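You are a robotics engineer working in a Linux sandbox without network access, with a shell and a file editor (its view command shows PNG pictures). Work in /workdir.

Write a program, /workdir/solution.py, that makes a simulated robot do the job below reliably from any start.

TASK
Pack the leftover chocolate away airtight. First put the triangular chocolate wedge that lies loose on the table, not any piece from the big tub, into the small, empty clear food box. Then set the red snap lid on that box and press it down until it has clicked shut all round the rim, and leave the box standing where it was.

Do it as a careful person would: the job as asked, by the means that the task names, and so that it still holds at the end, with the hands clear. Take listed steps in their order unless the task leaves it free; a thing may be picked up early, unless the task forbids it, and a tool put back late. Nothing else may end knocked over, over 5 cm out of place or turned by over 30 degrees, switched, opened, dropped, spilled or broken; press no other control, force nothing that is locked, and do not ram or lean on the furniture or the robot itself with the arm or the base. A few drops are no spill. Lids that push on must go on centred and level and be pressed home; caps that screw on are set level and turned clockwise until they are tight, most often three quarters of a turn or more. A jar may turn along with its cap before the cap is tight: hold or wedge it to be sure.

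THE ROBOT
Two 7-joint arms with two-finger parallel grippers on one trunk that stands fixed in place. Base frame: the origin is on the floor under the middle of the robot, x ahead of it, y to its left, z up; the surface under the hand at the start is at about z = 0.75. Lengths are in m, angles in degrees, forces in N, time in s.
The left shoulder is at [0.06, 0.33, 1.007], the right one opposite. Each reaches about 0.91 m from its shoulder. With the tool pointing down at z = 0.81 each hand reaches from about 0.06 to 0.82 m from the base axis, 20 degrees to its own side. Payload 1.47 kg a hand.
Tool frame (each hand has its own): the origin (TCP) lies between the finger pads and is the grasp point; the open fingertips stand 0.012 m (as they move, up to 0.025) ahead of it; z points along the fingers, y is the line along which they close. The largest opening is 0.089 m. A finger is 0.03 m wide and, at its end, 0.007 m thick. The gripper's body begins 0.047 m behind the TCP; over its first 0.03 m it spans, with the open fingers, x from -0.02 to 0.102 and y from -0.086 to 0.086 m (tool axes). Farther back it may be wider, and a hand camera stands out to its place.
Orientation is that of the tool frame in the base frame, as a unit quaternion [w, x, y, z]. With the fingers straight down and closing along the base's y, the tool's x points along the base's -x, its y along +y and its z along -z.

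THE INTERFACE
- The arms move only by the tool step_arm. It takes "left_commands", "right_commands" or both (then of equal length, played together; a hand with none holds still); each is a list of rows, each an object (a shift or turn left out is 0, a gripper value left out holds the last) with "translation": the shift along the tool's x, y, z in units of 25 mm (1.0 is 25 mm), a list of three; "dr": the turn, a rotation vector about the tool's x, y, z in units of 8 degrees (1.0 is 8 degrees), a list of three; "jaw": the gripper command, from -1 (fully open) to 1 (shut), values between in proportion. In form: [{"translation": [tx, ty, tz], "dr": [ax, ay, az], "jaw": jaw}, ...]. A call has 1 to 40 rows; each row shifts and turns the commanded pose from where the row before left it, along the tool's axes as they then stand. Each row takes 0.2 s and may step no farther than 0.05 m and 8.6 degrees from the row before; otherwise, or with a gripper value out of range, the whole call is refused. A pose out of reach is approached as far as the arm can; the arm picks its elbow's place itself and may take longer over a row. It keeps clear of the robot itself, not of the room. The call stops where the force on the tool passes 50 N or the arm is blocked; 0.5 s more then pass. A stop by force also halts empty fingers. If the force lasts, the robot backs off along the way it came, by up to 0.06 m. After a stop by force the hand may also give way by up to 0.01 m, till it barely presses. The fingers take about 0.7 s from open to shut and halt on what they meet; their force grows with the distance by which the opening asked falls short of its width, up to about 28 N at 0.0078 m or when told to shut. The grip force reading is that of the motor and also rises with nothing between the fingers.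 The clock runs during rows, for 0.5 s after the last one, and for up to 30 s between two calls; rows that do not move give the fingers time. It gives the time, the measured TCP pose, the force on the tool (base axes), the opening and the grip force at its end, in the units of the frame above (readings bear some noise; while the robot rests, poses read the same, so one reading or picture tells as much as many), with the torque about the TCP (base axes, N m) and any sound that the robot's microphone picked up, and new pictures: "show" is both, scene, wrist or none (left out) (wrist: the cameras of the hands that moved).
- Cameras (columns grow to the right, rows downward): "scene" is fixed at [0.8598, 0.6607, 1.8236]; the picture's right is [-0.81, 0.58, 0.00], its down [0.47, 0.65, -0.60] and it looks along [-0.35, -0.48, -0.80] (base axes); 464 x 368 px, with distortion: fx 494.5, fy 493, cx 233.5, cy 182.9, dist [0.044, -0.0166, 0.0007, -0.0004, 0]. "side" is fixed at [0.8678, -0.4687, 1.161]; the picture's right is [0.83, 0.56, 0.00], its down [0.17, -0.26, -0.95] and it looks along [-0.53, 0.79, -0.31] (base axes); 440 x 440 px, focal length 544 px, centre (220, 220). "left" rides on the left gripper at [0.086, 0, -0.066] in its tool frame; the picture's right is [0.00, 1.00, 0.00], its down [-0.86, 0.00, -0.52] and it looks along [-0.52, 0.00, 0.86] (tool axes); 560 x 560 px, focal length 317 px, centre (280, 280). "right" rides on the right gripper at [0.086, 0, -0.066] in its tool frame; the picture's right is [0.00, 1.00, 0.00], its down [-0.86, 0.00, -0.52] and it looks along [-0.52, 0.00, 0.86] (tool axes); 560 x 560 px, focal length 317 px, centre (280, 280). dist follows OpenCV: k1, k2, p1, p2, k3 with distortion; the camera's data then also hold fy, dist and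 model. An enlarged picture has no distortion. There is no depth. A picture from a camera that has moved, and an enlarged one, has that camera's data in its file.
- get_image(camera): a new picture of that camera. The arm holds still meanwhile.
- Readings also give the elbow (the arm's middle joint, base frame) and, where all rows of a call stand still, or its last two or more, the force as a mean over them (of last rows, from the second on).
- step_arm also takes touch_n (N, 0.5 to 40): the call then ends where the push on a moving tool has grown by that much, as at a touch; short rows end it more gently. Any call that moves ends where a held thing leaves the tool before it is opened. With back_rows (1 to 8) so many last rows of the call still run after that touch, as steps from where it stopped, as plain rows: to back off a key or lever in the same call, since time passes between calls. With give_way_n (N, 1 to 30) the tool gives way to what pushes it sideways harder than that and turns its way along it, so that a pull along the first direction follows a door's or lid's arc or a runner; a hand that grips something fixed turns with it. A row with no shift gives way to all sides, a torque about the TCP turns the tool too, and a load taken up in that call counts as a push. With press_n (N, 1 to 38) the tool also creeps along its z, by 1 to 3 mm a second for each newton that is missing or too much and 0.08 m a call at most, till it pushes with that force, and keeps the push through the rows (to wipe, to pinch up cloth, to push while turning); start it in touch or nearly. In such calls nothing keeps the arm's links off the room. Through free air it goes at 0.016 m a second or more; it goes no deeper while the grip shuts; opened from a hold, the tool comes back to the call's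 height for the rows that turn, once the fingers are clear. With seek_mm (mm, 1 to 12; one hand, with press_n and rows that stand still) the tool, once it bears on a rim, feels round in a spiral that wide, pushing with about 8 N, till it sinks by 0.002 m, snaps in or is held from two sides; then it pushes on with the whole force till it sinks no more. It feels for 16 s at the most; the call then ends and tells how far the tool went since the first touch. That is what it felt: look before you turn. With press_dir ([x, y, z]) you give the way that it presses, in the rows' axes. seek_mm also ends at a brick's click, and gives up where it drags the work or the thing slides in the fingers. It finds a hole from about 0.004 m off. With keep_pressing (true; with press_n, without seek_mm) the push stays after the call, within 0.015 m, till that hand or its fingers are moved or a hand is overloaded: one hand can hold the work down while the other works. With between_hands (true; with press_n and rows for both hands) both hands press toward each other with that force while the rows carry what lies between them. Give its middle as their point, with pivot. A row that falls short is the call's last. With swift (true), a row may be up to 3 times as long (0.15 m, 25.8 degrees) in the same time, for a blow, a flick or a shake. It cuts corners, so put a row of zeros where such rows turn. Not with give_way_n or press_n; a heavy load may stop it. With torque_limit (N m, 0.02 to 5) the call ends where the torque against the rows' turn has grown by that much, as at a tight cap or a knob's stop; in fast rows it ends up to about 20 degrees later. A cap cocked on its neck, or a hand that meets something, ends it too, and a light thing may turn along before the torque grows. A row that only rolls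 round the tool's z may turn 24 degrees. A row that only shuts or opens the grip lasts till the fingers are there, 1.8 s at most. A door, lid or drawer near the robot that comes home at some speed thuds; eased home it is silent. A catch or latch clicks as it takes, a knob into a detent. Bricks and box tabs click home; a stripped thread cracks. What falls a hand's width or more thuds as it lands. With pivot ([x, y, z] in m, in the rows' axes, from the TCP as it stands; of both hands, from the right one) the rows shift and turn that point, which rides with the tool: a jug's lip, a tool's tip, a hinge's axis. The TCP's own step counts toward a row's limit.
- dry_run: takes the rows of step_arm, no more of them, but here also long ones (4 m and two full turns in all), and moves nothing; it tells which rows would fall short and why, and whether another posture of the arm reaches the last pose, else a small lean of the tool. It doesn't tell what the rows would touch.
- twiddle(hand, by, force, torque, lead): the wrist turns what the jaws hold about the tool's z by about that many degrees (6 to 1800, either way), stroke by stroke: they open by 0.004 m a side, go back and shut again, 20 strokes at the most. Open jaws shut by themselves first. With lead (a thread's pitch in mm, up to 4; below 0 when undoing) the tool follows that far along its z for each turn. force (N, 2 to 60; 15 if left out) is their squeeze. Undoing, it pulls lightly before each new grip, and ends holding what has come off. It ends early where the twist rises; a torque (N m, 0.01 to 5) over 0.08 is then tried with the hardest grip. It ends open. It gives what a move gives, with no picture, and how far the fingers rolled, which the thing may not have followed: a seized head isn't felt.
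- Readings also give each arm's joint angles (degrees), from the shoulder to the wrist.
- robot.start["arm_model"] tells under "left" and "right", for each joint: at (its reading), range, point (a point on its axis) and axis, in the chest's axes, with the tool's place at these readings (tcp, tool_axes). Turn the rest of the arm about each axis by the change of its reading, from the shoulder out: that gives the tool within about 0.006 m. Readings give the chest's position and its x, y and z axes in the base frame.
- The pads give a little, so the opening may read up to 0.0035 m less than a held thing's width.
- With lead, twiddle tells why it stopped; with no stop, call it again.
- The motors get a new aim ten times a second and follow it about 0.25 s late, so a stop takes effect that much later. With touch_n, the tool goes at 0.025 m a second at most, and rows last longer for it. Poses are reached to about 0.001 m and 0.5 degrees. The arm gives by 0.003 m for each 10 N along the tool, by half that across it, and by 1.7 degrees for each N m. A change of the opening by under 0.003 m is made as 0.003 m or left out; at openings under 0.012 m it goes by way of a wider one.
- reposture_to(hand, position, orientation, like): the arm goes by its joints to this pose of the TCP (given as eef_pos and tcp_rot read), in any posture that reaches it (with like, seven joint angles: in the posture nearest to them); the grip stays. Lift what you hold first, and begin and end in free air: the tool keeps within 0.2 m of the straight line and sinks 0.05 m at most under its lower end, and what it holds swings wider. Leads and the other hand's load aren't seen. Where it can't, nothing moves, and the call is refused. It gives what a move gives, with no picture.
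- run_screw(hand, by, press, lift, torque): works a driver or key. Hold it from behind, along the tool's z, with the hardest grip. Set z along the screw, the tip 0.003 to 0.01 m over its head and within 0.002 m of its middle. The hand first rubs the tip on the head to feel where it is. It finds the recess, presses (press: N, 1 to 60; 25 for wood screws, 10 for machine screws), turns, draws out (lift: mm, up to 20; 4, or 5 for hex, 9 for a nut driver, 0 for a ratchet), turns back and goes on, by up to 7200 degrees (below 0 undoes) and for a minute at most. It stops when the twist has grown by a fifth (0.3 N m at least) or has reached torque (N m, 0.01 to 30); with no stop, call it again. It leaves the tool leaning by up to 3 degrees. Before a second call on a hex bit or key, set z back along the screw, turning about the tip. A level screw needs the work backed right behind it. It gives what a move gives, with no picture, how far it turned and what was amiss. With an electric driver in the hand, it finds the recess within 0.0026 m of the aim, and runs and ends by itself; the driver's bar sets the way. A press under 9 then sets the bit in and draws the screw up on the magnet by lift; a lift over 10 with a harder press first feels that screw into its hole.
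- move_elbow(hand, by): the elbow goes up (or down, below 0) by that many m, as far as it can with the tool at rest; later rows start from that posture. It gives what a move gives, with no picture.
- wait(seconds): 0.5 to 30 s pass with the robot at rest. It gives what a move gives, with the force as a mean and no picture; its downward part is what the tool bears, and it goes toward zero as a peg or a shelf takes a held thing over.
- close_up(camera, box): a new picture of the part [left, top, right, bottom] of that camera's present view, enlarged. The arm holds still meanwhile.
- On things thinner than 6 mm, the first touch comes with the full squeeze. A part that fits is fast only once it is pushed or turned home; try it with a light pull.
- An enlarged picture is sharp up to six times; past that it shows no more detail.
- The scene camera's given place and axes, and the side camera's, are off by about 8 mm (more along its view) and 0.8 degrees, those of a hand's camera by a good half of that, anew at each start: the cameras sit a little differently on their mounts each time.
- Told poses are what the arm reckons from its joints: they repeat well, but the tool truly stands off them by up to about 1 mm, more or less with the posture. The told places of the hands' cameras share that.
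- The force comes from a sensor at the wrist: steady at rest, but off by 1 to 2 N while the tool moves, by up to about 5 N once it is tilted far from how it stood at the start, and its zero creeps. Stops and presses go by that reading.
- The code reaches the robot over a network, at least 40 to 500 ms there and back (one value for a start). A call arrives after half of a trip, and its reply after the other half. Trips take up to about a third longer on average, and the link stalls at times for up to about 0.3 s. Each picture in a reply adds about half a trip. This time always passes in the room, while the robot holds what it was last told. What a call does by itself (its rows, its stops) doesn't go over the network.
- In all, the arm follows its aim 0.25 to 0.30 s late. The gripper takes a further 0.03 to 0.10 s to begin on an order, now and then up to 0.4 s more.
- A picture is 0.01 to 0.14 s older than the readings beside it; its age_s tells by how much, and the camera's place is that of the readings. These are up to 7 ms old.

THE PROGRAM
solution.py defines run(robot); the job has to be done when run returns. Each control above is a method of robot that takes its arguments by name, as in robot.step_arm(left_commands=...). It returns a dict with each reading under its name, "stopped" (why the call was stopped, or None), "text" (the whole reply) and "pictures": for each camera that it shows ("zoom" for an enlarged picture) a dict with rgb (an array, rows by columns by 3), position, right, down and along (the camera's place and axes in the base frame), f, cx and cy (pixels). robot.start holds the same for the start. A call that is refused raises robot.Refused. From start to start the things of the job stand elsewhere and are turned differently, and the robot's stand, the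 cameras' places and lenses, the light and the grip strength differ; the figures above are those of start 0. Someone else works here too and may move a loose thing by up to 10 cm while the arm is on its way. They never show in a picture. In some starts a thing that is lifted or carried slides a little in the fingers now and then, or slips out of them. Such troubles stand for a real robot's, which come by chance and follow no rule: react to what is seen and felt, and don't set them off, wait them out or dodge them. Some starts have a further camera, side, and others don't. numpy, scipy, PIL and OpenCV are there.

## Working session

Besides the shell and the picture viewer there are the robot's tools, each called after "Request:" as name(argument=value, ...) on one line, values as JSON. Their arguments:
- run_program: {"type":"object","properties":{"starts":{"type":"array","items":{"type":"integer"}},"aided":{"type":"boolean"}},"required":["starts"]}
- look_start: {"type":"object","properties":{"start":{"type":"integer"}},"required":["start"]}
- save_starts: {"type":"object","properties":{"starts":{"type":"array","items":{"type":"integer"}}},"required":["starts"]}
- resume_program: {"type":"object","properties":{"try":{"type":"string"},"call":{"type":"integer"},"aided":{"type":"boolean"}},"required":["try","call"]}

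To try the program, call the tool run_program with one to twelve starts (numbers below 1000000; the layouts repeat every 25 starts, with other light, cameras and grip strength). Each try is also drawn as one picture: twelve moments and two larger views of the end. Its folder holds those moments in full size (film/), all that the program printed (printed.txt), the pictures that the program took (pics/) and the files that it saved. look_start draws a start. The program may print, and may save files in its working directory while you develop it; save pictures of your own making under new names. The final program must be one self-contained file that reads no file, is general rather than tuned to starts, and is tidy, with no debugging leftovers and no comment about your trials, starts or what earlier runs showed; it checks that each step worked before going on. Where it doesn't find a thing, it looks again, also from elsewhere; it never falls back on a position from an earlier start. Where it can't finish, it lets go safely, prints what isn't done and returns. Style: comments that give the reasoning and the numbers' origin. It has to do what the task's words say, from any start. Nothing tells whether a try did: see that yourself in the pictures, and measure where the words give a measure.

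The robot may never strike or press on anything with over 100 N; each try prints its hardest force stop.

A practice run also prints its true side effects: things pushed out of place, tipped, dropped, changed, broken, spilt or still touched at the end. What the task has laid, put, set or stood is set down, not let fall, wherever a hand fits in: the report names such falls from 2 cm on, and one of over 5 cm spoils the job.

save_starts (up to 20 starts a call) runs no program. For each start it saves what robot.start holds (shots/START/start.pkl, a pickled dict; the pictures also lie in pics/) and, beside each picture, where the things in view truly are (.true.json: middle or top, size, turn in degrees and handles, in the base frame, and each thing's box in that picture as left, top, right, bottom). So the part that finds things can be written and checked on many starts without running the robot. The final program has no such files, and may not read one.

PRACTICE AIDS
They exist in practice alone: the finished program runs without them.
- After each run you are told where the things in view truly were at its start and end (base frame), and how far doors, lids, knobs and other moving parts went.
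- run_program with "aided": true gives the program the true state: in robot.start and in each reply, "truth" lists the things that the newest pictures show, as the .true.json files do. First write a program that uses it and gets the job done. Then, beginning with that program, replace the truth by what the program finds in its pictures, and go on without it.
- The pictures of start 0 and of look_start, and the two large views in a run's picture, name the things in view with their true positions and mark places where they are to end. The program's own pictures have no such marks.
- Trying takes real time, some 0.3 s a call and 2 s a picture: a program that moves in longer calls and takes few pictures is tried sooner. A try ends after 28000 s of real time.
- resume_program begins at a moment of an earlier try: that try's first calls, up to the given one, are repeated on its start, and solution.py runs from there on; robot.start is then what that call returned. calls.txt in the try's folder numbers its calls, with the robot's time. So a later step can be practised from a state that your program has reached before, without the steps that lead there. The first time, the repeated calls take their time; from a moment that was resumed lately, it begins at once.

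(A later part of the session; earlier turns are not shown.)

```bash
cd /workdir; cat src/3_hand.py
```

```text
# ------------------------------------------------------------------------------------------ moving

CLEAR = TABLE + 0.13      # with the TCP this high, the fingertips pass 0.04 over the closed box
STILL = {"translation": [0, 0, 0]}

Load = namedtuple("Load", "thing pose width")   # what a hand holds, where in the tool frame, how wide


class Arm:
    """One arm's geometry, to tell beforehand whether a pose is within easy reach."""

    def __init__(self, start, side):
        model = start["arm_model"][side]
        chest = frame(start["chest position"], np.transpose(start["chest axes"]))
        axes = np.array(model["axis"]) @ chest[:3, :3].T
        self.axes, self.points = axes / norm(axes, axis=1, keepdims=True), carried(chest, model["point"])
        self.rest, self.limits = np.radians(model["at"]), np.radians(model["range"])
        self.tool = chest @ frame(model["tcp"], Rotation.from_matrix(np.transpose(model["tool_axes"])).as_matrix())
        self.shoulder = self.points[0]

    def azimuth(self, point):
        return bearing(point - self.shoulder)

    def attitude(self, pose):
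        """The tool's tilt from straight down (a rotation vector) and its yaw.

        The last joint cannot pass the place where the camera faces the shoulder, so the yaw is counted
        from there: between two such yaws the wrist always turns the permitted way round."""
        axis = np.cross([0, 0, -1], pose[:3, 2])
        tilt = axis / max(norm(axis), 1e-9) * (180 - slant(pose))
        yaw, azimuth = bearing((turn(*-tilt) @ pose @ DOWN)[:3, 0]), self.azimuth(pose[:3, 3])
        return np.r_[tilt, azimuth + (yaw - azimuth) % 360]

    def forward(self, joints):
        """The tool's pose and the joints' points and axes at these joint angles."""
        moved, points, axes = np.eye(4), [], []
        rotations = Rotation.from_rotvec(self.axes * (joints - self.rest)[:, None]).as_matrix()
        for point, axis, rotation in zip(self.points, self.axes, rotations):
            points.append(carried(moved, point))
            axes.append(moved[:3, :3] @ axis)
            moved = moved @ frame(point - rotation @ point, rotation)
        return moved @ self.tool, np.array(points), np.array(axes)

    def posture(self, pose):
        """Joint angles for the pose with the elbow up, or None if the elbow would be within 20 degrees
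        of straight or the last joint within 20 degrees of its stop."""
        sense, azimuth = np.sign(self.axes[0, 2]), self.azimuth(pose[:3, 3])
        roll = self.attitude(pose)[3] - azimuth - 180
        joints = np.radians([sense * azimuth, 23, 0, 110, 0, 86, -sense * roll])
        for _ in range(30):
            tool, points, axes = self.forward(joints)
            # Damped least squares; a radian counts as 0.3 m, and the upper arm is kept untwisted.
            error = np.r_[pose[:3, 3] - tool[:3, 3], 0.3 * np.radians(turn_of(pose @ inv(tool))), -0.02 * joints[2]]
            slope = np.vstack([np.cross(axes, tool[:3, 3] - points).T, 0.3 * axes.T, 0.02 * np.eye(7)[2]])
            step = np.linalg.solve(slope.T @ slope + 1e-4 * np.eye(7), slope.T @ error)
            joints = np.clip(joints + step / max(1, np.abs(step).max() / 0.3), *self.limits.T)
            if np.abs(step).max() < 0.002:
                break
        joints = np.degrees(joints)
        easy = norm(error[:6]) < 0.001 and joints[3] > 20 and abs(joints[6]) < 155 and abs(roll) < 155
        return joints if easy else None

    def reaches(self, *poses):
        return all(self.posture(pose) is not None for pose in poses)


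def at_height(pose, z):
    return shift(z=z - pose[2, 3]) @ pose


def row(before, after):
    """The row of step_arm from one pose to the next: its units are 25 mm and 8 degrees."""
    step = inv(before) @ after
    return {"translation": (step[:3, 3] / 0.025).tolist(), "dr": (turn_of(step) / 8).tolist()}


class Hand:
    """One hand with its arm and camera."""

    def __init__(self, robot, side):
        self.robot, self.side, self.arm, self.eye = robot, side, Arm(robot.start, side), Eye()
        self.load, self.clicked, self.unwound = None, False, False
        # It waits out at its own side, clear of the other arm's work.
        self.home = shift(0.35, np.copysign(0.5, self.arm.shoulder[1]), TABLE + 0.3) @ turn(z=180) @ DOWN
        self.note(robot.start)

    def note(self, reply):
        """Take over the readings of a reply."""
        w, x, y, z = reply[f"{self.side}_tcp_rot"]
        self.pose = frame(reply[f"{self.side}_eef_pos"], Rotation.from_quat([x, y, z, w]).as_matrix())
        self.opening = reply[f"{self.side}_gripper_width"]
        self.clicked |= "snap" in str(reply.get("heard"))
        return reply

    def play(self, rows, **options):
        """Run rows, 40 to a call.  Tells why they were stopped, if they were."""
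        stopped = None
        for first in range(0, len(rows), 40):
            commands = {f"{self.side}_commands": rows[first:first + 40]}
            stopped = self.note(self.robot.step_arm(**commands, **options))["stopped"]
            if stopped:
                break
        if self.load and (self.opening < self.load.width / 2 - 0.002 or "left the tool" in str(stopped)):
            load, self.load = self.load, None
            raise Slip(load.thing, self.pose @ load.pose)
        return stopped

    def path(self, start, goal, stride, twist):
        """Tool poses along a straight line.

        A load turns about its own middle and takes its tilt round with it, so that a level one stays
        level; its lowest point keeps to a straight course."""
        pivot = shift(*self.load.pose[:3, 3]) if self.load else np.eye(4)
        ends = np.array([np.r_[(pose @ pivot)[:3, 3], self.arm.attitude(pose)] for pose in (start, goal)])
        if self.load:
            ends[:, 3:6] = [carried(turn(z=-end[6]), end[3:6]) for end in ends]
        change = ends[1] - ends[0]
        count = int(max(norm(change[:3]) / stride, (norm(change[3:6]) + abs(change[6])) / twist)) + 1
        ways = np.linspace(*ends, count + 1)
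        if not self.load:
            return [shift(*way[:3]) @ turn(*way[3:6]) @ turn(z=way[6]) @ DOWN for way in ways]
        thing, held, _ = self.load
        heights = np.linspace(foot(thing, start @ held), foot(thing, goal @ held), count + 1)
        return [lifted(thing, shift(*way[:3]) @ turn(z=way[6]) @ turn(*way[3:6]) @ DOWN @ inv(pivot) @ held, height)
                @ inv(held) for way, height in zip(ways, heights)]

    def rows(self, start, goal, stride, twist):
        poses = self.path(start, goal, stride, twist)
        return [row(*pair) for pair in zip(poses, poses[1:])]

    def move(self, goal, stride=None, via=()):
        """Go to the goal in straight lines through free air, gently if loaded.  A row of rest at each
        corner lets the arm, which follows 0.25 s late, come round it."""
        usual, twist = (0.022, 6) if self.load else (0.035, 7.5)
        for stops in ([*via, goal], [goal]):
            stopped = self.play([step for leg in zip([self.pose] + stops, stops)
                                 for step in self.rows(*leg, stride or usual, twist) + [STILL]])
            if stopped:
                raise Setback(f"the {self.side} hand was stopped: {stopped}")
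            if norm((inv(goal) @ self.pose)[:3, 3]) < 0.003 and norm(turn_of(inv(goal) @ self.pose)) < 1.5:
                return
        # Its posture has drifted against a limit; the next empty journey sets it anew.
        self.unwound = False
        raise Setback(f"the {self.side} hand fell short")

    def rise(self):
        if self.pose[2, 3] < CLEAR - 0.005:
            self.move(at_height(self.pose, CLEAR), 0.012)

    def travel(self, goal):
        """Take the empty hand to the goal, over all that stands on the table."""
        self.rise()
        if not self.unwound:
            self.unwind()
        self.move(at_height(goal, max(goal[2, 3], CLEAR)))
        if goal[2, 3] < CLEAR - 0.002 and self.feel(goal, 0.004):
            raise Setback(f"the {self.side} hand met something on its way down")

    def unwind(self):
        """Go home by the joints, to the posture from which all planned poses are reached."""
        x, y, z, w = Rotation.from_matrix(self.home[:3, :3]).as_quat().tolist()
        self.unwound = True
        if self.pose[2, 3] < self.home[2, 3] - 0.1:
            self.move(shift(*(self.pose[:3, 3] + self.home[:3, 3]) / 2) @ frame([0, 0, 0], self.pose[:3, :3]))
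        try:
            self.note(self.robot.reposture_to(hand=self.side, position=self.home[:3, 3].tolist(),
                                              orientation=[w, x, y, z], like=self.arm.posture(self.home).tolist()))
        except self.robot.Refused:
            self.move(self.home)

    def park(self):
        if not self.unwound or norm(self.pose - self.home) > 0.02:
            self.travel(self.home)

    def feel(self, goal, stride=0.002, twist=0.5):
        """Creep to the goal till the hand meets 2 N.  Tells whether it met something.

        The arm gives by 2 mm under that force, so a sure touch needs a goal well beyond it."""
        for _ in range(4):
            before = self.pose
            if not self.play(self.rows(self.pose, goal, stride, twist), touch_n=2):
                return False
            # The moving sensor errs by as much: only a second stop in the same place is a touch.
            if norm((inv(before) @ self.pose)[:3, 3]) < 0.001:
                break
        return True

    def grip(self, *openings):
        """Bring the fingers to these openings in turn, with a short rest at each."""
        jaws = np.clip(1 - 2 * np.array(openings) / FULL_OPENING, -1, 1).tolist()
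        self.play([step for jaw in jaws for step in ({"jaw": jaw}, STILL)])

    def viewpoint(self, target, distance, spin=180, lean=0):
        """A pose that frames the target from that distance, or None.

        With spin 180 the camera is on the hand's outer side; with lean 0 it looks straight down.  Where
        that is out of reach, the whole view is tipped back toward the shoulder."""
        for back in (0, 10, 20, 30, 40):
            pose = (shift(*target) @ turn(z=self.arm.azimuth(target)) @ turn(y=-back) @ turn(z=spin) @ turn(y=-lean)
                    @ shift(z=distance) @ DOWN @ turn(y=GAZE) @ shift(*-CAMERA[:3, 3]))
            if pose[2, 3] > CLEAR and self.arm.reaches(pose):
                return pose
        return None

    def look(self, target=None, radius=0.0):
        """A picture; enlarged to show `radius` round the target, if one is given."""
        if target is None:
            picture = self.robot.get_image(camera=self.side)["pictures"][self.side]
        else:
            lens = self.robot.start["pictures"][self.side]
            local, size = carried(inv(self.pose @ CAMERA), target), np.array(lens["rgb"].shape[1::-1])
            half = min(lens["f"] * radius / local[2], size.min() / 2)
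            middle = np.clip([lens["cx"], lens["cy"]] + lens["f"] * local[:2] / local[2], half, size - half)
            box = np.r_[middle - half, middle + half].astype(int).tolist()
            picture = self.robot.close_up(camera=self.side, box=box)["pictures"]["zoom"]
        return View(self.eye, picture, self.pose, self.opening)
```

```bash
cd /workdir; cat src/4_plan.py
```

```text
# ---------------------------------------------------------------------------------------- planning

# Things are carried with their foot just over the table or the rim, so that a slip is a short fall.
LOW, HIGH = TABLE + 0.012, TABLE + RIM + 0.014
BOX_FLOOR = 0.004             # top of the box's floor
BOX_ROOM = np.array([(0.0715, 0.035), (0.0753, 0.0401)])   # half sizes within the box, at floor and rim
SEATED = 0.042                # height of the lid's foot when it lies loose on the box
HOVER = 0.045                 # from so far back the hand takes a last look before it grips
SPARE = 0.012                 # so much the fingers open to let the wedge go

# The tool's pose in the thing's frame, the opening to approach with, the width when held, a cost, and
# how the thing will turn in the tool's frame as the fingers close.
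Grip = namedtuple("Grip", "pose opening width cost settle", defaults=[np.eye(4)])
# `spot` is where the thing is to lie; `relay` tells that this is only a stop on its way to the box.
Plan = namedtuple("Plan", "hand grip spot relay")


def wedge_grips(place):
    """Between a flank and the opposite corner or, if it stands on a flank, by its faces.

    Tilting the tool about the closing line gains up to 0.06 m of reach."""
    ways = [(np.r_[0, 0, WEDGE_THICKNESS / 2], np.r_[0, 0, 1], WEDGE_THICKNESS)]
    for outward, distance, far in wedge_sides():
        width = distance - far @ outward
        ways.append((np.r_[far + outward * width / 2, WEDGE_THICKNESS / 2], np.r_[outward, 0], width))
    for (middle, axis, width), half_turn, tilt in itertools.product(ways, (90, -90), (0, 8, 16, 22)):
        across = place[:3, :3] @ axis
        if abs(across[2]) < 0.3:
            tool = shift(*carried(place, middle)) @ turn(z=bearing(across) + half_turn) @ DOWN @ turn(y=tilt)
            # The pads' lower part, 0.01 from their tips, bears on the wedge; the tips stay 4 mm up.
            tool = tool @ shift(z=0.01 - fingertip(width))
            lowest = carried(tool, finger_corners(width)[0])[:, 2].min()
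            yield Grip(inv(place) @ shift(z=foot(WEDGE, place) + 0.004 - lowest) @ tool, width + 0.02, width, tilt / 8)


def lid_grips(place):
    """The lid is wider than the jaws open, so they pinch its 12 mm wide border on a long side, with the
    inner finger standing on the panel.

    For reach alone they may pinch off the middle, best toward the camera, or pitch about the closing line
    and stand on a corner.  On the upper border of a leaning lid the tool may also lag behind the lid's
    slope by up to 24 degrees: the closing pads then swing the lid square to themselves."""
    slides, pitches = ((0, 0), (0.03, 0.5), (-0.03, 1.5)), (0, 8, -8, 16, -16, 24, -24)
    for side, half_turn, (slide, cost), pitch in itertools.product((1, -1), (0, 180), slides, pitches):
        square = (shift(0, side * (LID_SIZE[1] - 0.007), PANEL + 0.015 * np.sin(np.radians(abs(pitch))))
                  @ turn(z=half_turn) @ DOWN @ shift(x=slide) @ turn(y=pitch) @ shift(z=-fingertip(0.028)))
        notch, slope = shift(0, side * (LID_SIZE[1] - 0.012), PANEL), np.degrees(np.arcsin(side * place[2, 1]))
        for lag in (0, 8, 16, 24):
            if lag <= max(slope, 0):
                pose = notch @ turn(x=-side * lag) @ inv(notch) @ square
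                # A high border is easier to get at than a low one.
                yield Grip(pose, 0.028, 0.012, cost + lag / 8 + abs(pitch) / 4 + max(-slope, 0) / 10,
                           inv(square) @ pose)


def overturned(lid):
    return slant(lid) > 75


def tab_grips():
    """A lid that has landed on its back is taken by a tab, with the pads' lower corner 3 mm off the panel.

    To turn it over, the tool starts pitched by 62 degrees over one long side, camera uppermost.  Where
    there is no room for that, a steeper grip first brings the lid into the open."""
    for end, side, (pitch, cost) in itertools.product((1, -1), (1, -1), ((62, 0), (0, 8), (30, 9))):
        tool = (shift(end * 0.082, side * 0.011, 0.018) @ turn(z=-90 * side) @ turn(y=pitch)
                @ shift(x=0.015, z=-fingertip(0.026)))
        yield Grip(tool, 0.026, 0.0035, cost)


def tab_spots(stop, grip):
    """How a lid that is held by a tab may be left at the stop: still on its back or, if the grip allows,
    on a long edge and 22 degrees past upright.  From 12 degrees on it sinks the right way up."""
    if slant(grip.pose) < 45:
        return [stop @ turn(z=half_turn) @ LID.rests[1] for half_turn in (0, 180)]
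    side = np.sign(grip.pose[1, 3])
    hinge = shift(0, -side * LID_SIZE[1], SKIRT_FOOT)
    return [lifted(LID, stop @ turn(z=yaw) @ hinge @ turn(x=side * 68) @ inv(hinge), TABLE)
            for yaw in range(0, 360, 30)]


def finger_points(opening):
    """Points on the fingers' edges, close enough together to test them against other things."""
    return np.vstack([np.linspace(part[:4], part[4:], 4).reshape(-1, 3) for part in finger_corners(opening)])


def hand_points(opening):
    return np.vstack([finger_points(opening), PALM, WRIST])


def wedge_spot(box, tool, held, width, angle):
    """Where the wedge lies in the box if the closing line is `angle` off the box's length and wedge and
    fingers are centred between the walls; and the gap that is then left to the walls."""
    level = turn(z=angle - bearing(tool[:3, 1])) @ frame([0, 0, 0], tool[:3, :3])
    corners = carried(level @ held, WEDGE.parts[0])
    points = np.vstack([corners, carried(level, finger_points(width + SPARE))])
    lift = BOX_FLOOR - corners[:, 2].min()
    points = points[points[:, 2] + lift < RIM + 0.002]
    walls = BOX_ROOM[0] + (BOX_ROOM[1] - BOX_ROOM[0]) * (points[:, 2:] + lift) / RIM
    ahead, behind = (walls - points[:, :2]).min(0), (walls + points[:, :2]).min(0)
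    return box @ shift(*(ahead - behind) / 2, lift) @ level @ held, (ahead + behind).min() / 2


def spots(thing, box, tool, held, width):
    """The poses in which the thing may end in or on the box, each with a cost."""
    if thing is LID:
        return [(box @ shift(z=SEATED) @ turn(z=half_turn), 0) for half_turn in (0, 180)]
    options = [wedge_spot(box, tool, held, width, half_turn + angle)
               for half_turn, angle in itertools.product((0, 180), (0, 10, -10, 20, -20))]
    # A gap of 8 mm is ample; each millimetre less costs as much as 4 degrees of tilt.
    return [(spot, max(0.008 - gap, 0) * 500) for spot, gap in options if gap > 0.002]


def room(thing, places, points):
    """How far these points are from the box and the lid, leaving out the thing that is being handled."""
    return min((gap_to(other, places[other], points) for other in (BOX, LID)
                if other is not thing and other in places), default=1.0)


def route(hand, goal, places):
    """The corners of the loaded hand's way to the tool pose `goal`, which is clear of the rim's height.

    From the table it goes low and does its turning there, as far as the way is clear by 0.02 m."""
    thing, held, width = hand.load
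    points = np.vstack([carried(held, np.vstack(thing.parts)), hand_points(width)])

    def over(tool, height):
        return lifted(thing, tool @ held, height) @ inv(held)

    if foot(thing, hand.pose @ held) > HIGH - 0.005:
        return []
    way = ((goal - hand.pose) @ held)[:2, 3]
    for short in np.linspace(0, 1, 25) if foot(thing, hand.pose @ held) < LOW else []:
        first, last = over(hand.pose, LOW), over(shift(*-short * way) @ goal, LOW)
        if (all(room(thing, places, carried(tool, points)) > 0.02 for tool in hand.path(first, last, 0.02, 10))
                and hand.arm.reaches(last, over(last, HIGH))):
            return [first, last, over(last, HIGH)]
    return [over(hand.pose, HIGH)]


def standoffs(hand, spot, held):
    """The poses within reach from which the camera sees the box past the pinched side of the lid.

    Rolling the lid opens that view while its middle stays well over the box, where it would come to
    no harm if it fell.  The second pose shows more, the third needs less reach."""
    side = np.sign(inv(held)[1, 3])
    tools = [lifted(LID, spot @ shift(y=-side * distance) @ turn(x=-side * roll), HIGH) @ inv(held)
             for distance, roll in ((0.02, 10), (0.038, 10), (0.02, 22))]
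    return [tool for tool in tools if hand.arm.reaches(tool)]


def strain(hand, tool):
    """A cost for poses near the end of the arm's reach or of the wrist's turn."""
    roll = hand.arm.attitude(tool)[3] - hand.arm.azimuth(tool[:3, 3]) - 180
    return max(norm(tool[:2, 3] - hand.arm.shoulder[:2]) - 0.62, 0) * 10 + max(abs(roll) - 110, 0) / 40


def best_spot(hand, thing, tool, held, options):
    """The cheapest of the options that the hand reaches from the pose `tool`, and its cost, or None."""
    def cost(option):
        """Half a turn of the wrist costs as much as 8 degrees of tilt."""
        end = option[0] @ inv(held)
        return option[1] + strain(hand, end) + abs(hand.arm.attitude(end)[3] - hand.arm.attitude(tool)[3]) / 180

    for spot, extra in sorted(options, key=cost):
        if (hand.arm.reaches(lifted(thing, spot, HIGH) @ inv(held), spot @ inv(held))
                and (foot(thing, spot) < TABLE + SEATED / 2 or standoffs(hand, spot, held))):
            return spot, cost((spot, extra))
    return None


def plan_move(hands, thing, places, failures, stop=None):
    """The best way for one hand to bring the thing to the box, or to a stop on the table; or None.

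    Grips that failed before count against themselves, so that another is tried next."""
    def clearance(tool, opening):
        points = carried(tool, hand_points(opening))
        return room(thing, places, points) if points[:, 2].min() > TABLE + 0.001 else 0

    place, best, least = places[thing], None, np.inf
    over = thing is LID and overturned(place)
    if over and stop is None:
        return None
    grips = tab_grips() if over else lid_grips(place) if thing is LID else wedge_grips(place)
    for grip, hand in itertools.product(sorted(grips, key=lambda grip: grip.cost), hands):
        tool, held = place @ grip.pose, grip.settle @ inv(grip.pose)
        gap = clearance(tool, grip.opening)
        cost = (grip.cost + strain(hand, tool) + max(0.01 - gap, 0) * 500
                + sum(2 for failed in failures if norm(failed - tool) < 0.02))
        if cost >= least or gap < 0.003 or not hand.arm.reaches(
                tool, tool @ shift(z=-HOVER), lifted(thing, tool @ held, HIGH) @ inv(held)):
            continue
        if stop is None:
            options = spots(thing, places[BOX], tool, held, grip.width)
        else:
            ways = tab_spots(stop, grip) if over else [stop, stop @ turn(z=180)] if thing is LID else [stop]
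            options = [(spot, 0) for spot in ways if clearance(spot @ inv(held), grip.opening) > 0.01
                       and room(thing, places, carried(spot, np.vstack(thing.parts))) > 0.02]
        found = best_spot(hand, thing, tool, held, options)
        if found and cost + found[1] < least:
            best, least = Plan(hand, grip, found[0], stop is not None), cost + found[1]
    return best


def plan_relay(givers, takers, thing, places, failures, origin):
    """Where the thing cannot go to the box in one grip, it is first laid where a hand can take it from.

    That stop lies on the line from its origin to the box, since the table is known to be there."""
    way = places[BOX][:2, 3] - origin[:2, 3]
    for share in (0.3, 0.15, 0.45, 0, 0.6):
        stop = shift(*share * way) @ origin
        plan = plan_move(givers, thing, places, failures, stop)
        if plan and plan_move(takers, thing, {**places, thing: stop}, []):
            return plan
    return None
```

```bash
cd /workdir; cat src/5_job.py
```

```text
# ----------------------------------------------------------------------------------------- the job

ATTEMPTS = 30   # steps in all; the job takes three if nothing goes wrong
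PATIENCE = 4    # so often in a row may the same thing go wrong, slips aside
# Points of the table to look down on: (hand, x, y, spin).  The first two see all that the hands reach,
# the others see it again from elsewhere.
STATIONS = ((0, 0.58, 0.33, 180), (1, 0.58, -0.12, 180), (1, 0.62, 0.08, 150), (0, 0.62, 0.12, 210),
            (0, 0.55, 0.55, 150), (1, 0.5, -0.35, 210), (0, 0.45, 0.2, 120), (1, 0.42, 0.0, 240))


def top_of(thing, place):
    return carried(place, [0, 0, thing.top])


def flat(place):
    """The same place and heading, level on the table."""
    return shift(*place[:2, 3], TABLE) @ turn(z=bearing(place[:3, 0]))


def seated(lid):
    """Whether the lid is down round the rim: with its skirt on the rim it would lie 9 mm higher."""
    heights = carried(lid, rounded_loop(*LID_SIZE, 0))[:, 2]
    return not overturned(lid) and np.abs(heights - TABLE - SEATED).max() < 0.004


class Job:
    def __init__(self, robot):
        self.robot, self.hands = robot, [Hand(robot, side) for side in ("left", "right")]
        self.hand = self.hands[0]
        self.places = {}       # where each thing was last seen
        self.origins = {}      # where each thing was first seen
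        self.failures = []     # tool poses at which a grip failed
        self.handled = set()   # things that have been taken, and may since lie any way up
        self.unsure = False    # whether the lid may have moved in a setback
        self.forces = [18, 28, 38]   # to press the lid with, in turn; push fits take up to 30 N
        self.packed = self.shut = False

    def use(self, hand):
        """One hand works at a time."""
        for other in self.hands:
            if other is not hand:
                other.park()
        self.hand = hand

    # ---- finding things

    def view_of(self, target, distance, spin=180, lean=0, radius=0.0):
        """A picture of the target, or None if the working hand cannot look at it so."""
        pose = self.hand.viewpoint(target, distance, spin, lean)
        if pose is None:
            return None
        self.hand.travel(pose)
        return self.hand.look(target if radius else None, radius)

    def survey(self, *things):
        """Look over the table till all these things have a known place."""
        for index, x, y, spin in STATIONS:
            missing = [thing for thing in things if thing not in self.places]
            if not missing:
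                return
            self.use(self.hands[index])
            view = self.view_of(np.array([x, y, TABLE]), 0.45, spin)
            for thing in missing if view else []:
                sighting = locate(view, thing, (x, y), 0.3, fallen=thing in self.handled)
                # A thing that is partly hidden or cut off may be fitted the wrong way round.
                if sighting and sighting.seen > 0.85:
                    self.places[thing] = sighting.pose
                    self.origins.setdefault(thing, sighting.pose)
        for thing in things:
            if thing not in self.places:
                raise Setback(f"the {thing.name} is nowhere to be seen")

    def inspect(self, thing):
        """Look at the thing from close by, and follow it if it has been moved."""
        for distance, spin in ((0.28, 180), (0.33, 150), (0.33, 210)):
            target = top_of(thing, self.places[thing])
            view = self.view_of(target, distance, spin)
            sighting = view and locate(view, thing, target, ROAM, fallen=thing in self.handled)
            if sighting:
                self.places[thing] = sighting.pose
                if sighting.seen > 0.85:
                    return view, sighting
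        del self.places[thing]
        raise Setback(f"the {thing.name} is not where it was seen")

    def confirm(self, view, thing, tolerance):
        """Refine the thing's place in a close picture; it must still be where it was."""
        sighting = fit([view], thing, self.places[thing], thing.freedom)
        moves = carried(sighting.pose, thing.parts[0]) - carried(self.places[thing], thing.parts[0])
        if not convincing(sighting, 0.3) or norm(moves, axis=1).mean() > tolerance:
            raise Setback(f"the {thing.name} has moved")
        self.places[thing] = sighting.pose

    def calibrate(self, thing):
        """Find the working camera's true place: only with that do views from three sides agree."""
        eye = self.hand.eye
        view, sighting = self.inspect(thing)
        views = [view]
        for spin, lean in ((110, 20), (250, 20)):
            eye.mount = sighting.mount
            view = self.view_of(top_of(thing, sighting.pose), 0.24, spin, lean, 0.115)
            if view:
                views.append(view)
                sighting = fit(views, thing, sighting.pose, thing.freedom, 0.011)
                if not convincing(sighting):
                    break
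        if len(views) < 2 or not convincing(sighting):
            eye.mount = np.eye(4)
            raise Setback(f"the views of the {thing.name} do not agree")
        eye.mount, eye.doubt, self.places[thing] = sighting.mount, CALIBRATED, sighting.pose

    # ---- taking and leaving

    def plan(self, thing, hands):
        origin = flat(self.origins[LID]) if thing is LID else self.places[WEDGE]
        return (plan_move(hands, thing, self.places, self.failures)
                or plan_relay(hands, self.hands, thing, self.places, self.failures, origin))

    def take(self, thing):
        """Take the thing in the hand that suits best.  Returns the plan for it."""
        self.survey(BOX, LID, thing)
        # A lid that has fallen on the box hides it; it then reaches higher than the rim.
        hidden = LID in self.handled and carried(self.places[LID], LID.parts[0])[:, 2].max() > TABLE + RIM - 0.01
        plan = self.plan(thing, self.hands)
        if not plan:
            self.places = {BOX: self.places[BOX]} if hidden else {}
            raise Setback(f"no hand can bring the {thing.name} to the box")
        hand = plan.hand
        self.use(hand)
        if hand.eye.doubt is MOUNTED:
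            self.calibrate(LID if hidden else BOX)
        self.inspect(thing)
        plan = self.plan(thing, [hand])
        if not plan:
            raise Setback(f"the {thing.name} is out of the {hand.side} hand's reach")
        grip = plan.grip
        hand.grip(grip.opening)
        hand.travel(self.places[thing] @ grip.pose @ shift(z=-HOVER))
        self.confirm(hand.look(), thing, 0.008)

        tool = self.places[thing] @ grip.pose
        by_border = thing is LID and not overturned(self.places[LID])
        self.failures.append(tool)
        if not by_border:
            hand.feel(tool)
        elif not hand.feel(tool @ shift(z=-0.007), 0.004):
            # A lid that leans on the box gives way before the touch is felt.
            hand.feel(tool @ shift(z=0.0015 if hidden else 0.006), 0.001)
        # On the lid, a finger that missed the panel stands 3.7 mm higher, on the border.
        if (inv(hand.pose) @ tool)[2, 3] > (0.0025 if by_border else 0.008):
            raise Setback(f"the fingers did not get down round the {thing.name}")
        if by_border:
            # A finger that still bore on the panel would tip the lid over its tabs in closing.
            hand.move(hand.pose @ shift(z=-0.001))
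        self.confirm(hand.look(), thing, 0.006)
        # Shut in one go, the fingers would flick the light lid's shallow border out from between them.
        hand.grip(*np.linspace(grip.opening, max(grip.width + 0.001, 0.013), 5)[1:], 0)
        if abs(hand.opening - grip.width) > (0.008 if thing is WEDGE else 0.004):
            hand.grip(grip.opening)
            raise Setback(f"the grip on the {thing.name} is wrong")
        self.handled.add(thing)
        hand.load = Load(thing, grip.settle @ inv(hand.pose) @ self.places[thing], hand.opening)
        self.failures.pop()
        return plan

    def carry(self, tool):
        self.hand.move(tool, via=route(self.hand, tool, self.places))

    def look_past_load(self):
        """A picture that tells how the load now sits in the fingers, with the load masked out."""
        hand = self.hand
        view, (thing, held, width) = hand.look(), hand.load
        for reach in (0.005, 0.012):
            sighting = fit([view], thing, hand.pose @ held, FREE, reach)
            if convincing(sighting, 0.3):
                hand.load = Load(thing, inv(hand.pose) @ sighting.pose, width)
                view.hide(thing.parts, sighting.pose, 0.002)
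                return view
        raise Setback(f"the {thing.name} has shifted too far in the fingers")

    def aim(self, spot):
        """Carry the load up to the box and see both in one picture.  Returns where the load is to go."""
        hand, thing = self.hand, self.hand.load.thing
        for _ in range(4):
            held = hand.load.pose
            for tool in standoffs(hand, spot, held) if thing is LID else [lifted(thing, spot, HIGH) @ inv(held)]:
                self.carry(tool)
                sighting = follow(self.look_past_load(), BOX, self.places[BOX])
                if sighting:
                    break
            else:
                break
            moved, self.places[BOX] = apart(sighting.pose, self.places[BOX]), sighting.pose
            _, held, width = hand.load
            found = best_spot(hand, thing, hand.pose, held, spots(thing, sighting.pose, hand.pose, held, width))
            if not found:
                break
            spot = found[0]
            if moved < 0.008:
                return spot
        del self.places[BOX]
        raise Setback("the box is no longer in sight or in reach")

    def let_go(self):
        """Open the fingers just enough, and draw them out upward.

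        The arm is sprung by up to 2 mm after a touch; with that left in it, the opening fingers would
        drag the light things along."""
        hand, (thing, held, width) = self.hand, self.hand.load
        self.places[thing] = hand.pose @ held
        hand.move(shift(z=0.002) @ hand.pose)
        hand.load = None
        hand.grip(width + SPARE)
        # A lid that was stood on edge has sunk against the fingers, which must draw right out from under it.
        hand.move(hand.pose @ shift(z=-0.07 if thing is LID and slant(self.places[LID]) > 45 else -0.01), 0.003)
        hand.rise()

    def set_down(self, place):
        """Lower the load at that place till it rests on something."""
        hand, (thing, held, _) = self.hand, self.hand.load
        self.carry(lifted(thing, place, HIGH) @ inv(held))
        hand.feel(lifted(thing, place, TABLE - 0.006) @ inv(held), 0.004)
        self.let_go()
        self.inspect(thing)

    # ---- the three steps

    def pack_wedge(self):
        if WEDGE in self.handled and self.check_wedge():
            return
        plan = self.take(WEDGE)
        if plan.relay:
            return self.set_down(plan.spot)
        hand, spot = self.hand, plan.spot
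        for _ in range(3):
            spot = self.aim(spot)
            held = hand.load.pose
            hand.move(lifted(WEDGE, spot, HIGH) @ inv(held))
            hand.feel(shift(z=-0.005) @ spot @ inv(held))
            # It meets the floor early if it has slid down the pads, by 0.019 at the most; stopped
            # higher than that, it has met the rim.
            if (hand.pose @ held)[2, 3] - spot[2, 3] < 0.019:
                return self.let_go()
        raise Setback("the wedge does not go into the box")

    def check_wedge(self):
        """Look whether the wedge lies in the box."""
        self.survey(BOX)
        view, box = self.inspect(BOX)
        sighting = locate(view, WEDGE, box.pose[:2, 3], 0.07, TABLE + BOX_FLOOR, fallen=True)
        self.packed = bool(sighting) and all(np.abs((inv(box.pose) @ sighting.pose)[:2, 3]) < BOX_ROOM[0])
        return self.packed

    def lay_lid(self):
        plan = self.take(LID)
        if plan.relay:
            return self.set_down(plan.spot)
        hand, spot = self.hand, plan.spot
        for each in self.hands:
            each.clicked = False
        for _ in range(5):
            spot = self.aim(spot)
            self.hook_on(spot)
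            self.look_past_load()
            if seated(hand.pose @ hand.load.pose):
                self.let_go()
                return self.inspect(LID)
        raise Setback("the lid does not go onto the box")

    def hook_on(self, spot):
        """Lay the lid on as one does by hand: hook the pinched side over the rim, pull it home, which
        squares the light box up with it, then let the far side down.  This allows for 2 mm of error."""
        hand, held = self.hand, self.hand.load.pose
        side = np.sign(inv(held)[1, 3])
        hinge = shift(0, side * RIM_SIZE[1], SKIRT_FOOT)

        def tool(outward, height, roll):
            return spot @ shift(0, side * outward, height) @ hinge @ turn(x=-side * roll) @ inv(hinge) @ inv(held)

        # Seated, the skirt overlaps the rim by 9 mm; 6 mm higher it hooks by 3 mm.
        hand.move(tool(0.002, HIGH - TABLE - SEATED, 7))
        for pose in (tool(0.002, 0.012, 7), tool(0.002, 0.006, 7), tool(-0.0012, 0.006, 7), tool(-0.001, 0.005, 0),
                     tool(-0.0006, -0.002, 0)):
            if hand.feel(pose, 0.002 if pose[2, 3] < hand.pose[2, 3] - 0.015 else 0.0012, 1):
                break

    def press_lid(self):
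        """Press the middle of the panel with the shut fingers, then each end, where the tabs are.

        The lid is shut if it has clicked since it was laid on and still lies down all round the rim."""
        for along, share in ((0, 1), (0.045, 0.8), (-0.045, 0.8)):
            self.press(along, share * self.forces[0])
        self.inspect(LID)
        self.shut = any(hand.clicked for hand in self.hands) and seated(self.places[LID])
        if not self.shut:
            self.forces.pop(0)

    def press(self, along, force):
        point = carried(self.places[LID], [along, 0, PANEL])
        for back, hand in itertools.product((0, 12, 24), sorted(self.hands, key=lambda hand: hand is not self.hand)):
            tool = (shift(*point) @ turn(z=hand.arm.azimuth(point)) @ turn(y=-back) @ turn(z=180) @ DOWN
                    @ shift(z=-fingertip(0)))
            if hand.arm.reaches(at_height(tool, CLEAR), tool):
                break
        else:
            raise Setback("no hand reaches the lid")
        self.use(hand)
        hand.grip(0)
        hand.travel(at_height(tool, CLEAR))
        self.confirm(hand.look(), LID, 0.015)
        if hand.feel(shift(z=0.006) @ tool, 0.004) or not hand.feel(shift(z=-0.005) @ tool, 0.001):
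            raise Setback("the lid is not under the fingers")
        hand.play([STILL] * 8, press_n=force, press_dir=(-tool[2, :3]).tolist())
        hand.play([row(tool, shift(z=0.005) @ tool)] * 5)

    # ---- the whole

    def get_clear(self):
        """Lay what is still held back where it came from, and rise."""
        if self.hand.load:
            self.set_down(self.places[self.hand.load.thing])
        self.hand.rise()

    def step(self):
        """Do whatever comes next."""
        self.get_clear()
        if not self.packed:
            return self.pack_wedge()
        if self.unsure:
            self.unsure = False
            self.inspect(LID)
        self.survey(LID)
        return self.press_lid() if seated(self.places[LID]) else self.lay_lid()

    def attempt(self, action):
        """Tells what went wrong in the action, if anything did."""
        try:
            action()
        except (Setback, self.robot.Refused) as setback:
            print(f"Setback: {setback}.")
            if isinstance(setback, Slip):
                self.places[setback.thing] = at_height(setback.pose, TABLE)
            self.unsure = self.packed and LID in self.places
            return setback
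        return None

    def work(self):
        troubles = []
        for _ in range(ATTEMPTS):
            setback = self.attempt(self.step)
            troubles = troubles + [str(setback)] if setback and not isinstance(setback, Slip) else []
            if self.shut or not self.forces or (troubles and troubles.count(troubles[-1]) == PATIENCE):
                break
        for action in (self.get_clear, self.hand.park):
            any(self.attempt(action) is None for _ in range(3))


def run(robot):
    job = Job(robot)
    job.work()
    if job.shut:
        print("Done: the wedge is in the box and the lid has clicked shut.")
    elif job.packed:
        print("Not done: the wedge is in the box, but the lid is not snapped shut on it.")
    else:
        print("Not done: the wedge is not in the box, and the lid is not on it.")
```

```bash
cd /workdir; cat dev/debug.py dev/build.sh dev/ed.py dev/ld.py
```

```text
# ======================================================================= development only
import pickle, sys, traceback
_D = dict(truth={}, n=0, t=0, depth=0, verbose=VERBOSE)
_NAME = {BOX: 'food box', LID: 'lid', WEDGE: 'chocolate wedge'}
_log = open('log.txt', 'w')
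def _say(*a, loud=False):
    print(*a, file=_log, flush=True)
    if loud or _D['verbose']: print(*a)
def _see(reply):
    tr = reply.get('truth') or []
    for t in (tr if isinstance(tr, list) else tr.get('things', [])):
        if t['name'] not in _NAME.values(): continue
        old = _D['truth'].get(t['name'])
        if old and norm(np.subtract(old['centre'], t['centre'])) > 0.012 and t['name'] not in _D.get('held', ()) and not (t['centre'][2] > old['centre'][2] + 0.05):
            _say(f"   TRUTH t={_D['t']} {t['name']} {old['centre']} {old['yaw']} -> {t['centre']} {t['yaw']} tilt {t['tilt']}", loud=t['name'] != _D.get('slipped'))
        _D['truth'][t['name']] = t
    if tr and not any(h.opening < 0.07 and h.pose[2, 3] < 0.83 for h in _D.get('hands', ())): _D['held'] = set()
    for h in _D.get('hands', ()):
        if h.load: _D.setdefault('held', set()).add(_NAME[h.load.thing])
    _D['t'] = reply.get('t', _D['t']); _D['reply'] = reply
    if reply.get('heard'): _say(f"   heard t={_D['t']} {reply['heard']}", loud='snap' not in str(reply['heard']))
    return reply
class _Spy:
    def __init__(self, robot): self.r = robot; self.start = _see(robot.start); self.Refused = robot.Refused
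    def __getattr__(self, name): return lambda **k: _see(getattr(self.r, name)(**k))
_init = Job.__init__
def init(self, robot):
    _init(self, robot); _D['hands'] = self.hands
Job.__init__ = init
_look = Hand.look
def look(self, *a):
    v = _look(self, *a); _D['n'] += 1; v.n = _D['n']
    pic = list(_D['reply']['pictures'].values())[0]
    pickle.dump(dict(pic=pic, tool=self.pose, opening=self.opening, mount=self.eye.mount, doubt=self.eye.doubt, gain=self.eye.gain,
                     truth=dict(_D['truth']), load=self.load and (self.load.thing.name, self.load.pose)), open(f'v{v.n:02d}.pkl', 'wb'))
    return v
Hand.look = look
def _err(thing, s):
    o = f"{thing.name} seen {s.seen:.2f} sup {s.support:.2f} col {s.colour:.2f} at {np.round(s.pose[:3, 3], 4)} yaw {bearing(s.pose[:3, 0]):.1f} tilt {slant(s.pose):.1f}"
    t = _D['truth'].get(_NAME[thing])
    if t:
        c = carried(s.pose, {BOX: [0, 0, 0.0305], LID: [0, 0, 0.0183], WEDGE: [0.0073, 0.003, 0.0113]}[thing])
        o += f" err {np.round(1000 * (c - t['centre']), 1)} {(bearing(s.pose[:3, 0]) - t['yaw'] + 90) % 180 - 90:.1f} truetilt {t['tilt']}"
    return o
def _draw(view, thing, s):
    f = f'o{view.n:02d}.png'
    im = getattr(view, 'im', None)
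    if im is None:
        im = view.im = (255 * (np.clip(view.rgb, 0, 255)[..., ::-1] / 255) ** 0.8).astype(np.uint8).copy(); im[view.free == 0] //= 2
    if s:
        rel = inv(view.told @ s.mount) @ s.pose
        for q in view.pixels(carried(rel, outline(thing.parts, lambda p: view.pixels(carried(rel, p)), 0.003)[0])):
            cv2.circle(im, tuple(np.round(q).astype(int).tolist()), 1, (0, 255, 0) if convincing(s, 0.25) else (255, 0, 255), -1)
    cv2.imwrite(f.replace('png', 'jpg'), im)
_fit, _locate = fit, locate
def fit(views, thing, *a, **k):
    s = _fit(views, thing, *a, **k)
    if not _D['depth']:
        _say(f" v{views[-1].n} {sys._getframe(1).f_code.co_name[:9]}", _err(thing, s), f"mount {np.round(1000 * s.mount[:3, 3], 1)} {np.round(turn_of(s.mount), 2)}" if len(views) > 1 else '')
        _draw(views[-1], thing, s)
    return s
def locate(view, thing, *a, **k):
    _D['depth'] += 1
    s = _locate(view, thing, *a, **k)
    _D['depth'] -= 1
    _say(f" v{view.n} locate", _err(thing, s) if s else thing.name + ' NONE'); _draw(view, thing, s)
    return s
_follow = follow
def follow(view, thing, *a, **k):
    _D['depth'] += 1
    s = _follow(view, thing, *a, **k)
    _D['depth'] -= 1
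    _say(f" v{view.n} follow", _err(thing, s) if s else thing.name + ' NONE'); _draw(view, thing, s)
    return s
_pm = plan_move
def plan_move(*a, **k):
    p = _pm(*a, **k)
    if p: _say(f" plan {p.hand.side} cost {p.grip.cost:.1f} tool tilt {180 - slant(p.grip.pose):.0f} at {np.round(p.grip.pose[:3, 3], 3)} relay {p.relay}")
    return p
_feel = Hand.feel
def feel(self, goal, *a, **k):
    r = _feel(self, goal, *a, **k)
    _say(f"  feel {r} t={_D['t']} z {self.pose[2, 3]:.4f} short {1000 * (self.pose[2, 3] - goal[2, 3]):.1f} F {_D['reply'][self.side + '_wrist_force']} w {self.opening}")
    return r
Hand.feel = feel
_Setback_init = Setback.__init__
def _si(self, *a):
    _Setback_init(self, *a); _say(f"  SETBACK t={_D['t']} v{_D['n']}", *a, loud='slipped' not in a[0] or not _D['truth'])
Setback.__init__ = _si
for _name in ('take', 'let_go', 'press', 'set_down'):
    def _wrap(f, name):
        def g(self, *a, **k):
            _say(f"{name} t={_D['t']} {self.hand.side}", *[getattr(x, 'name', x) for x in a if not isinstance(x, np.ndarray)]); return f(self, *a, **k)
        return g
    setattr(Job, _name, _wrap(getattr(Job, _name), _name))
_run = run
def run(robot):
    global print
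    _p = print
    print = lambda *a, **k: None if str(a[0]).startswith('Setback') else _p(*a, **k)
    try: _run(_Spy(robot))
    except Exception: _p(traceback.format_exc()[-600:])
    _say(f"end t={_D['t']} pictures {_D['n']}", *[f"{n[-3:]} {t['centre']} {t['yaw']}" for n, t in _D['truth'].items() if n == 'lid'], loud=True)
_play = Hand.play
def play(self, rows, **k):
    cmd = getattr(self, '_cmd', None); before = self.pose
    if cmd is None: cmd = self.pose
    for r in rows: cmd = cmd @ shift(*np.multiply(r.get('translation', [0, 0, 0]), 0.025)) @ turn(*np.multiply(r.get('dr', [0, 0, 0]), 8))
    self._cmd = None
    r = _play(self, rows, **k)
    if not r and 'press_n' not in k: self._cmd = cmd
    _say(f"     mv {len(rows)} d {np.round(1000 * (self.pose - before)[:3, 3], 1)} off {np.round(1000 * (self.pose - cmd)[:3, 3], 1)} {np.round(turn_of(self.pose @ inv(cmd)), 2)} {'STOP' if r else ''} at {np.round(self.pose[:3, 3], 4)} w {self.opening} t {_D['t']}") if not _D['verbose'] else 0
    return r
Hand.play = play
_unwind = Hand.unwind
def unwind(self):
    _unwind(self); self._cmd = self.home
Hand.unwind = unwind
_play2 = Hand.play
def play(self, rows, **k):
    rng = _D.setdefault('rng', np.random.default_rng(int(abs(self.pose).sum() * 1e6)))
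    if self.load and SABOTAGE[self.load.thing.name] > 0 and not k and len(rows) > 3:
        level = sum(norm(r["translation"][:2]) for r in rows) > 1
        if level and rng.random() < 0.6:
            SABOTAGE[self.load.thing.name] -= 1
            cut = int(np.clip(len(rows) - 2 - rng.integers(0, 9), 1, len(rows) - 2))
            rows = [dict(r) for r in rows[:cut + 2]]
            rows[cut]['jaw'] = 1 - 2 * (self.opening + 0.012) / 0.089
            _say(f"  sabotage at row {cut}")
            rows += [STILL, STILL, {'jaw': 1}]
    return _play2(self, rows, **k)
Hand.play = play
_inspect = Job.inspect
def inspect(self, thing):
    n = _D.get('slips', 0) != _D.get('told', 0)
    try: return _inspect(self, thing)
    finally:
        if n:
            _D['told'] = _D['slips']; b = _D['truth'].get('food box'); t = _D['truth'].get(_D['slipped'])
            if b and t:
                rel = turn(z=-b['yaw'])[:3, :3] @ np.subtract(t['centre'], b['centre'])
                _say(f"   FELL rel {np.round(rel[:2], 3)} z {t['centre'][2]} yaw {(t['yaw'] - b['yaw'] + 90) % 180 - 90:.0f} tilt {t['tilt']} box {b['centre'][:2]} {b['yaw']}", loud=True)
Job.inspect = inspect
_slip = Slip.__init__
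def slip(self, thing, pose):
    _D['slips'] = _D.get('slips', 0) + 1; _D['slipped'] = _NAME[thing]; _slip(self, thing, pose)
Slip.__init__ = slip

if 'RESUME' in globals():
    _si0 = _Spy.__init__
    def _si1(self, robot):
        _si0(self, robot); st = pickle.load(open(f'/workdir/shots/{RESUME[0]}/start.pkl', 'rb'))
        self.start = {**st, **{k: v for k, v in robot.wait(seconds=0.5).items() if k != 'pictures'}}
    _Spy.__init__ = _si1
    _init0 = Job.__init__
    def init(self, robot):
        _init0(self, robot); self.packed = True; self.handled = {LID}
        self.origins[LID] = shift(*RESUME[1], TABLE) @ turn(z=-90)
        for h in self.hands: h.unwound = True
    Job.__init__ = init
#!/bin/bash
# build.sh [0|1] [lid drops] [wedge drops]: with the development wrapper (quiet / verbose); no argument: the final program
cd /workdir; cat src/[1-5]_*.py > solution.py
if [ -n "$1" ]; then echo "VERBOSE = $1; SABOTAGE = {'lid': ${2:-0}, 'wedge': ${3:-0}}" >> solution.py; [ -n "$RESUME" ] && echo "RESUME = $RESUME" >> solution.py; cat dev/debug.py >> solution.py; fi
def sub(p,*pairs):
    s=open(p).read()
    for a,b in pairs:
        assert s.count(a)==1,(p,a,s.count(a))
        s=s.replace(a,b)
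    open(p,'w').write(s)
def cut(p,a,b,new):
    s=open(p).read(); i=s.index(a); j=s.index(b,i) if b else len(s); open(p,'w').write(s[:i]+new+s[j:])
import sys,glob,pickle,time,json
exec(''.join(open(f).read() for f in sorted(glob.glob('/workdir/src/[1-5]_*.py'))))
np.set_printoptions(precision=4,suppress=True)
def load(f):
    d=pickle.load(open(f,'rb')); eye=Eye(); eye.mount,eye.gain=d['mount'],d['gain']; eye.doubt=MOUNTED if d['doubt'][0]>0.001 else CALIBRATED
    return View(eye,d['pic'],d['tool'],d['opening']),d
def show(v): return (255*(np.clip(v.rgb,0,255)[...,::-1]/255)**0.6).astype(np.uint8).copy()
def draw(view,thing,pose,im,col=(0,255,0),mount=None):
    rel=inv(view.camera if mount is None else view.told@mount)@pose
    P,N=outline(thing.parts,lambda part:view.pixels(carried(rel,part)),0.003)
    for q in view.pixels(carried(rel,P)): cv2.circle(im,tuple(np.round(q).astype(int).tolist()),1,col,-1)
```

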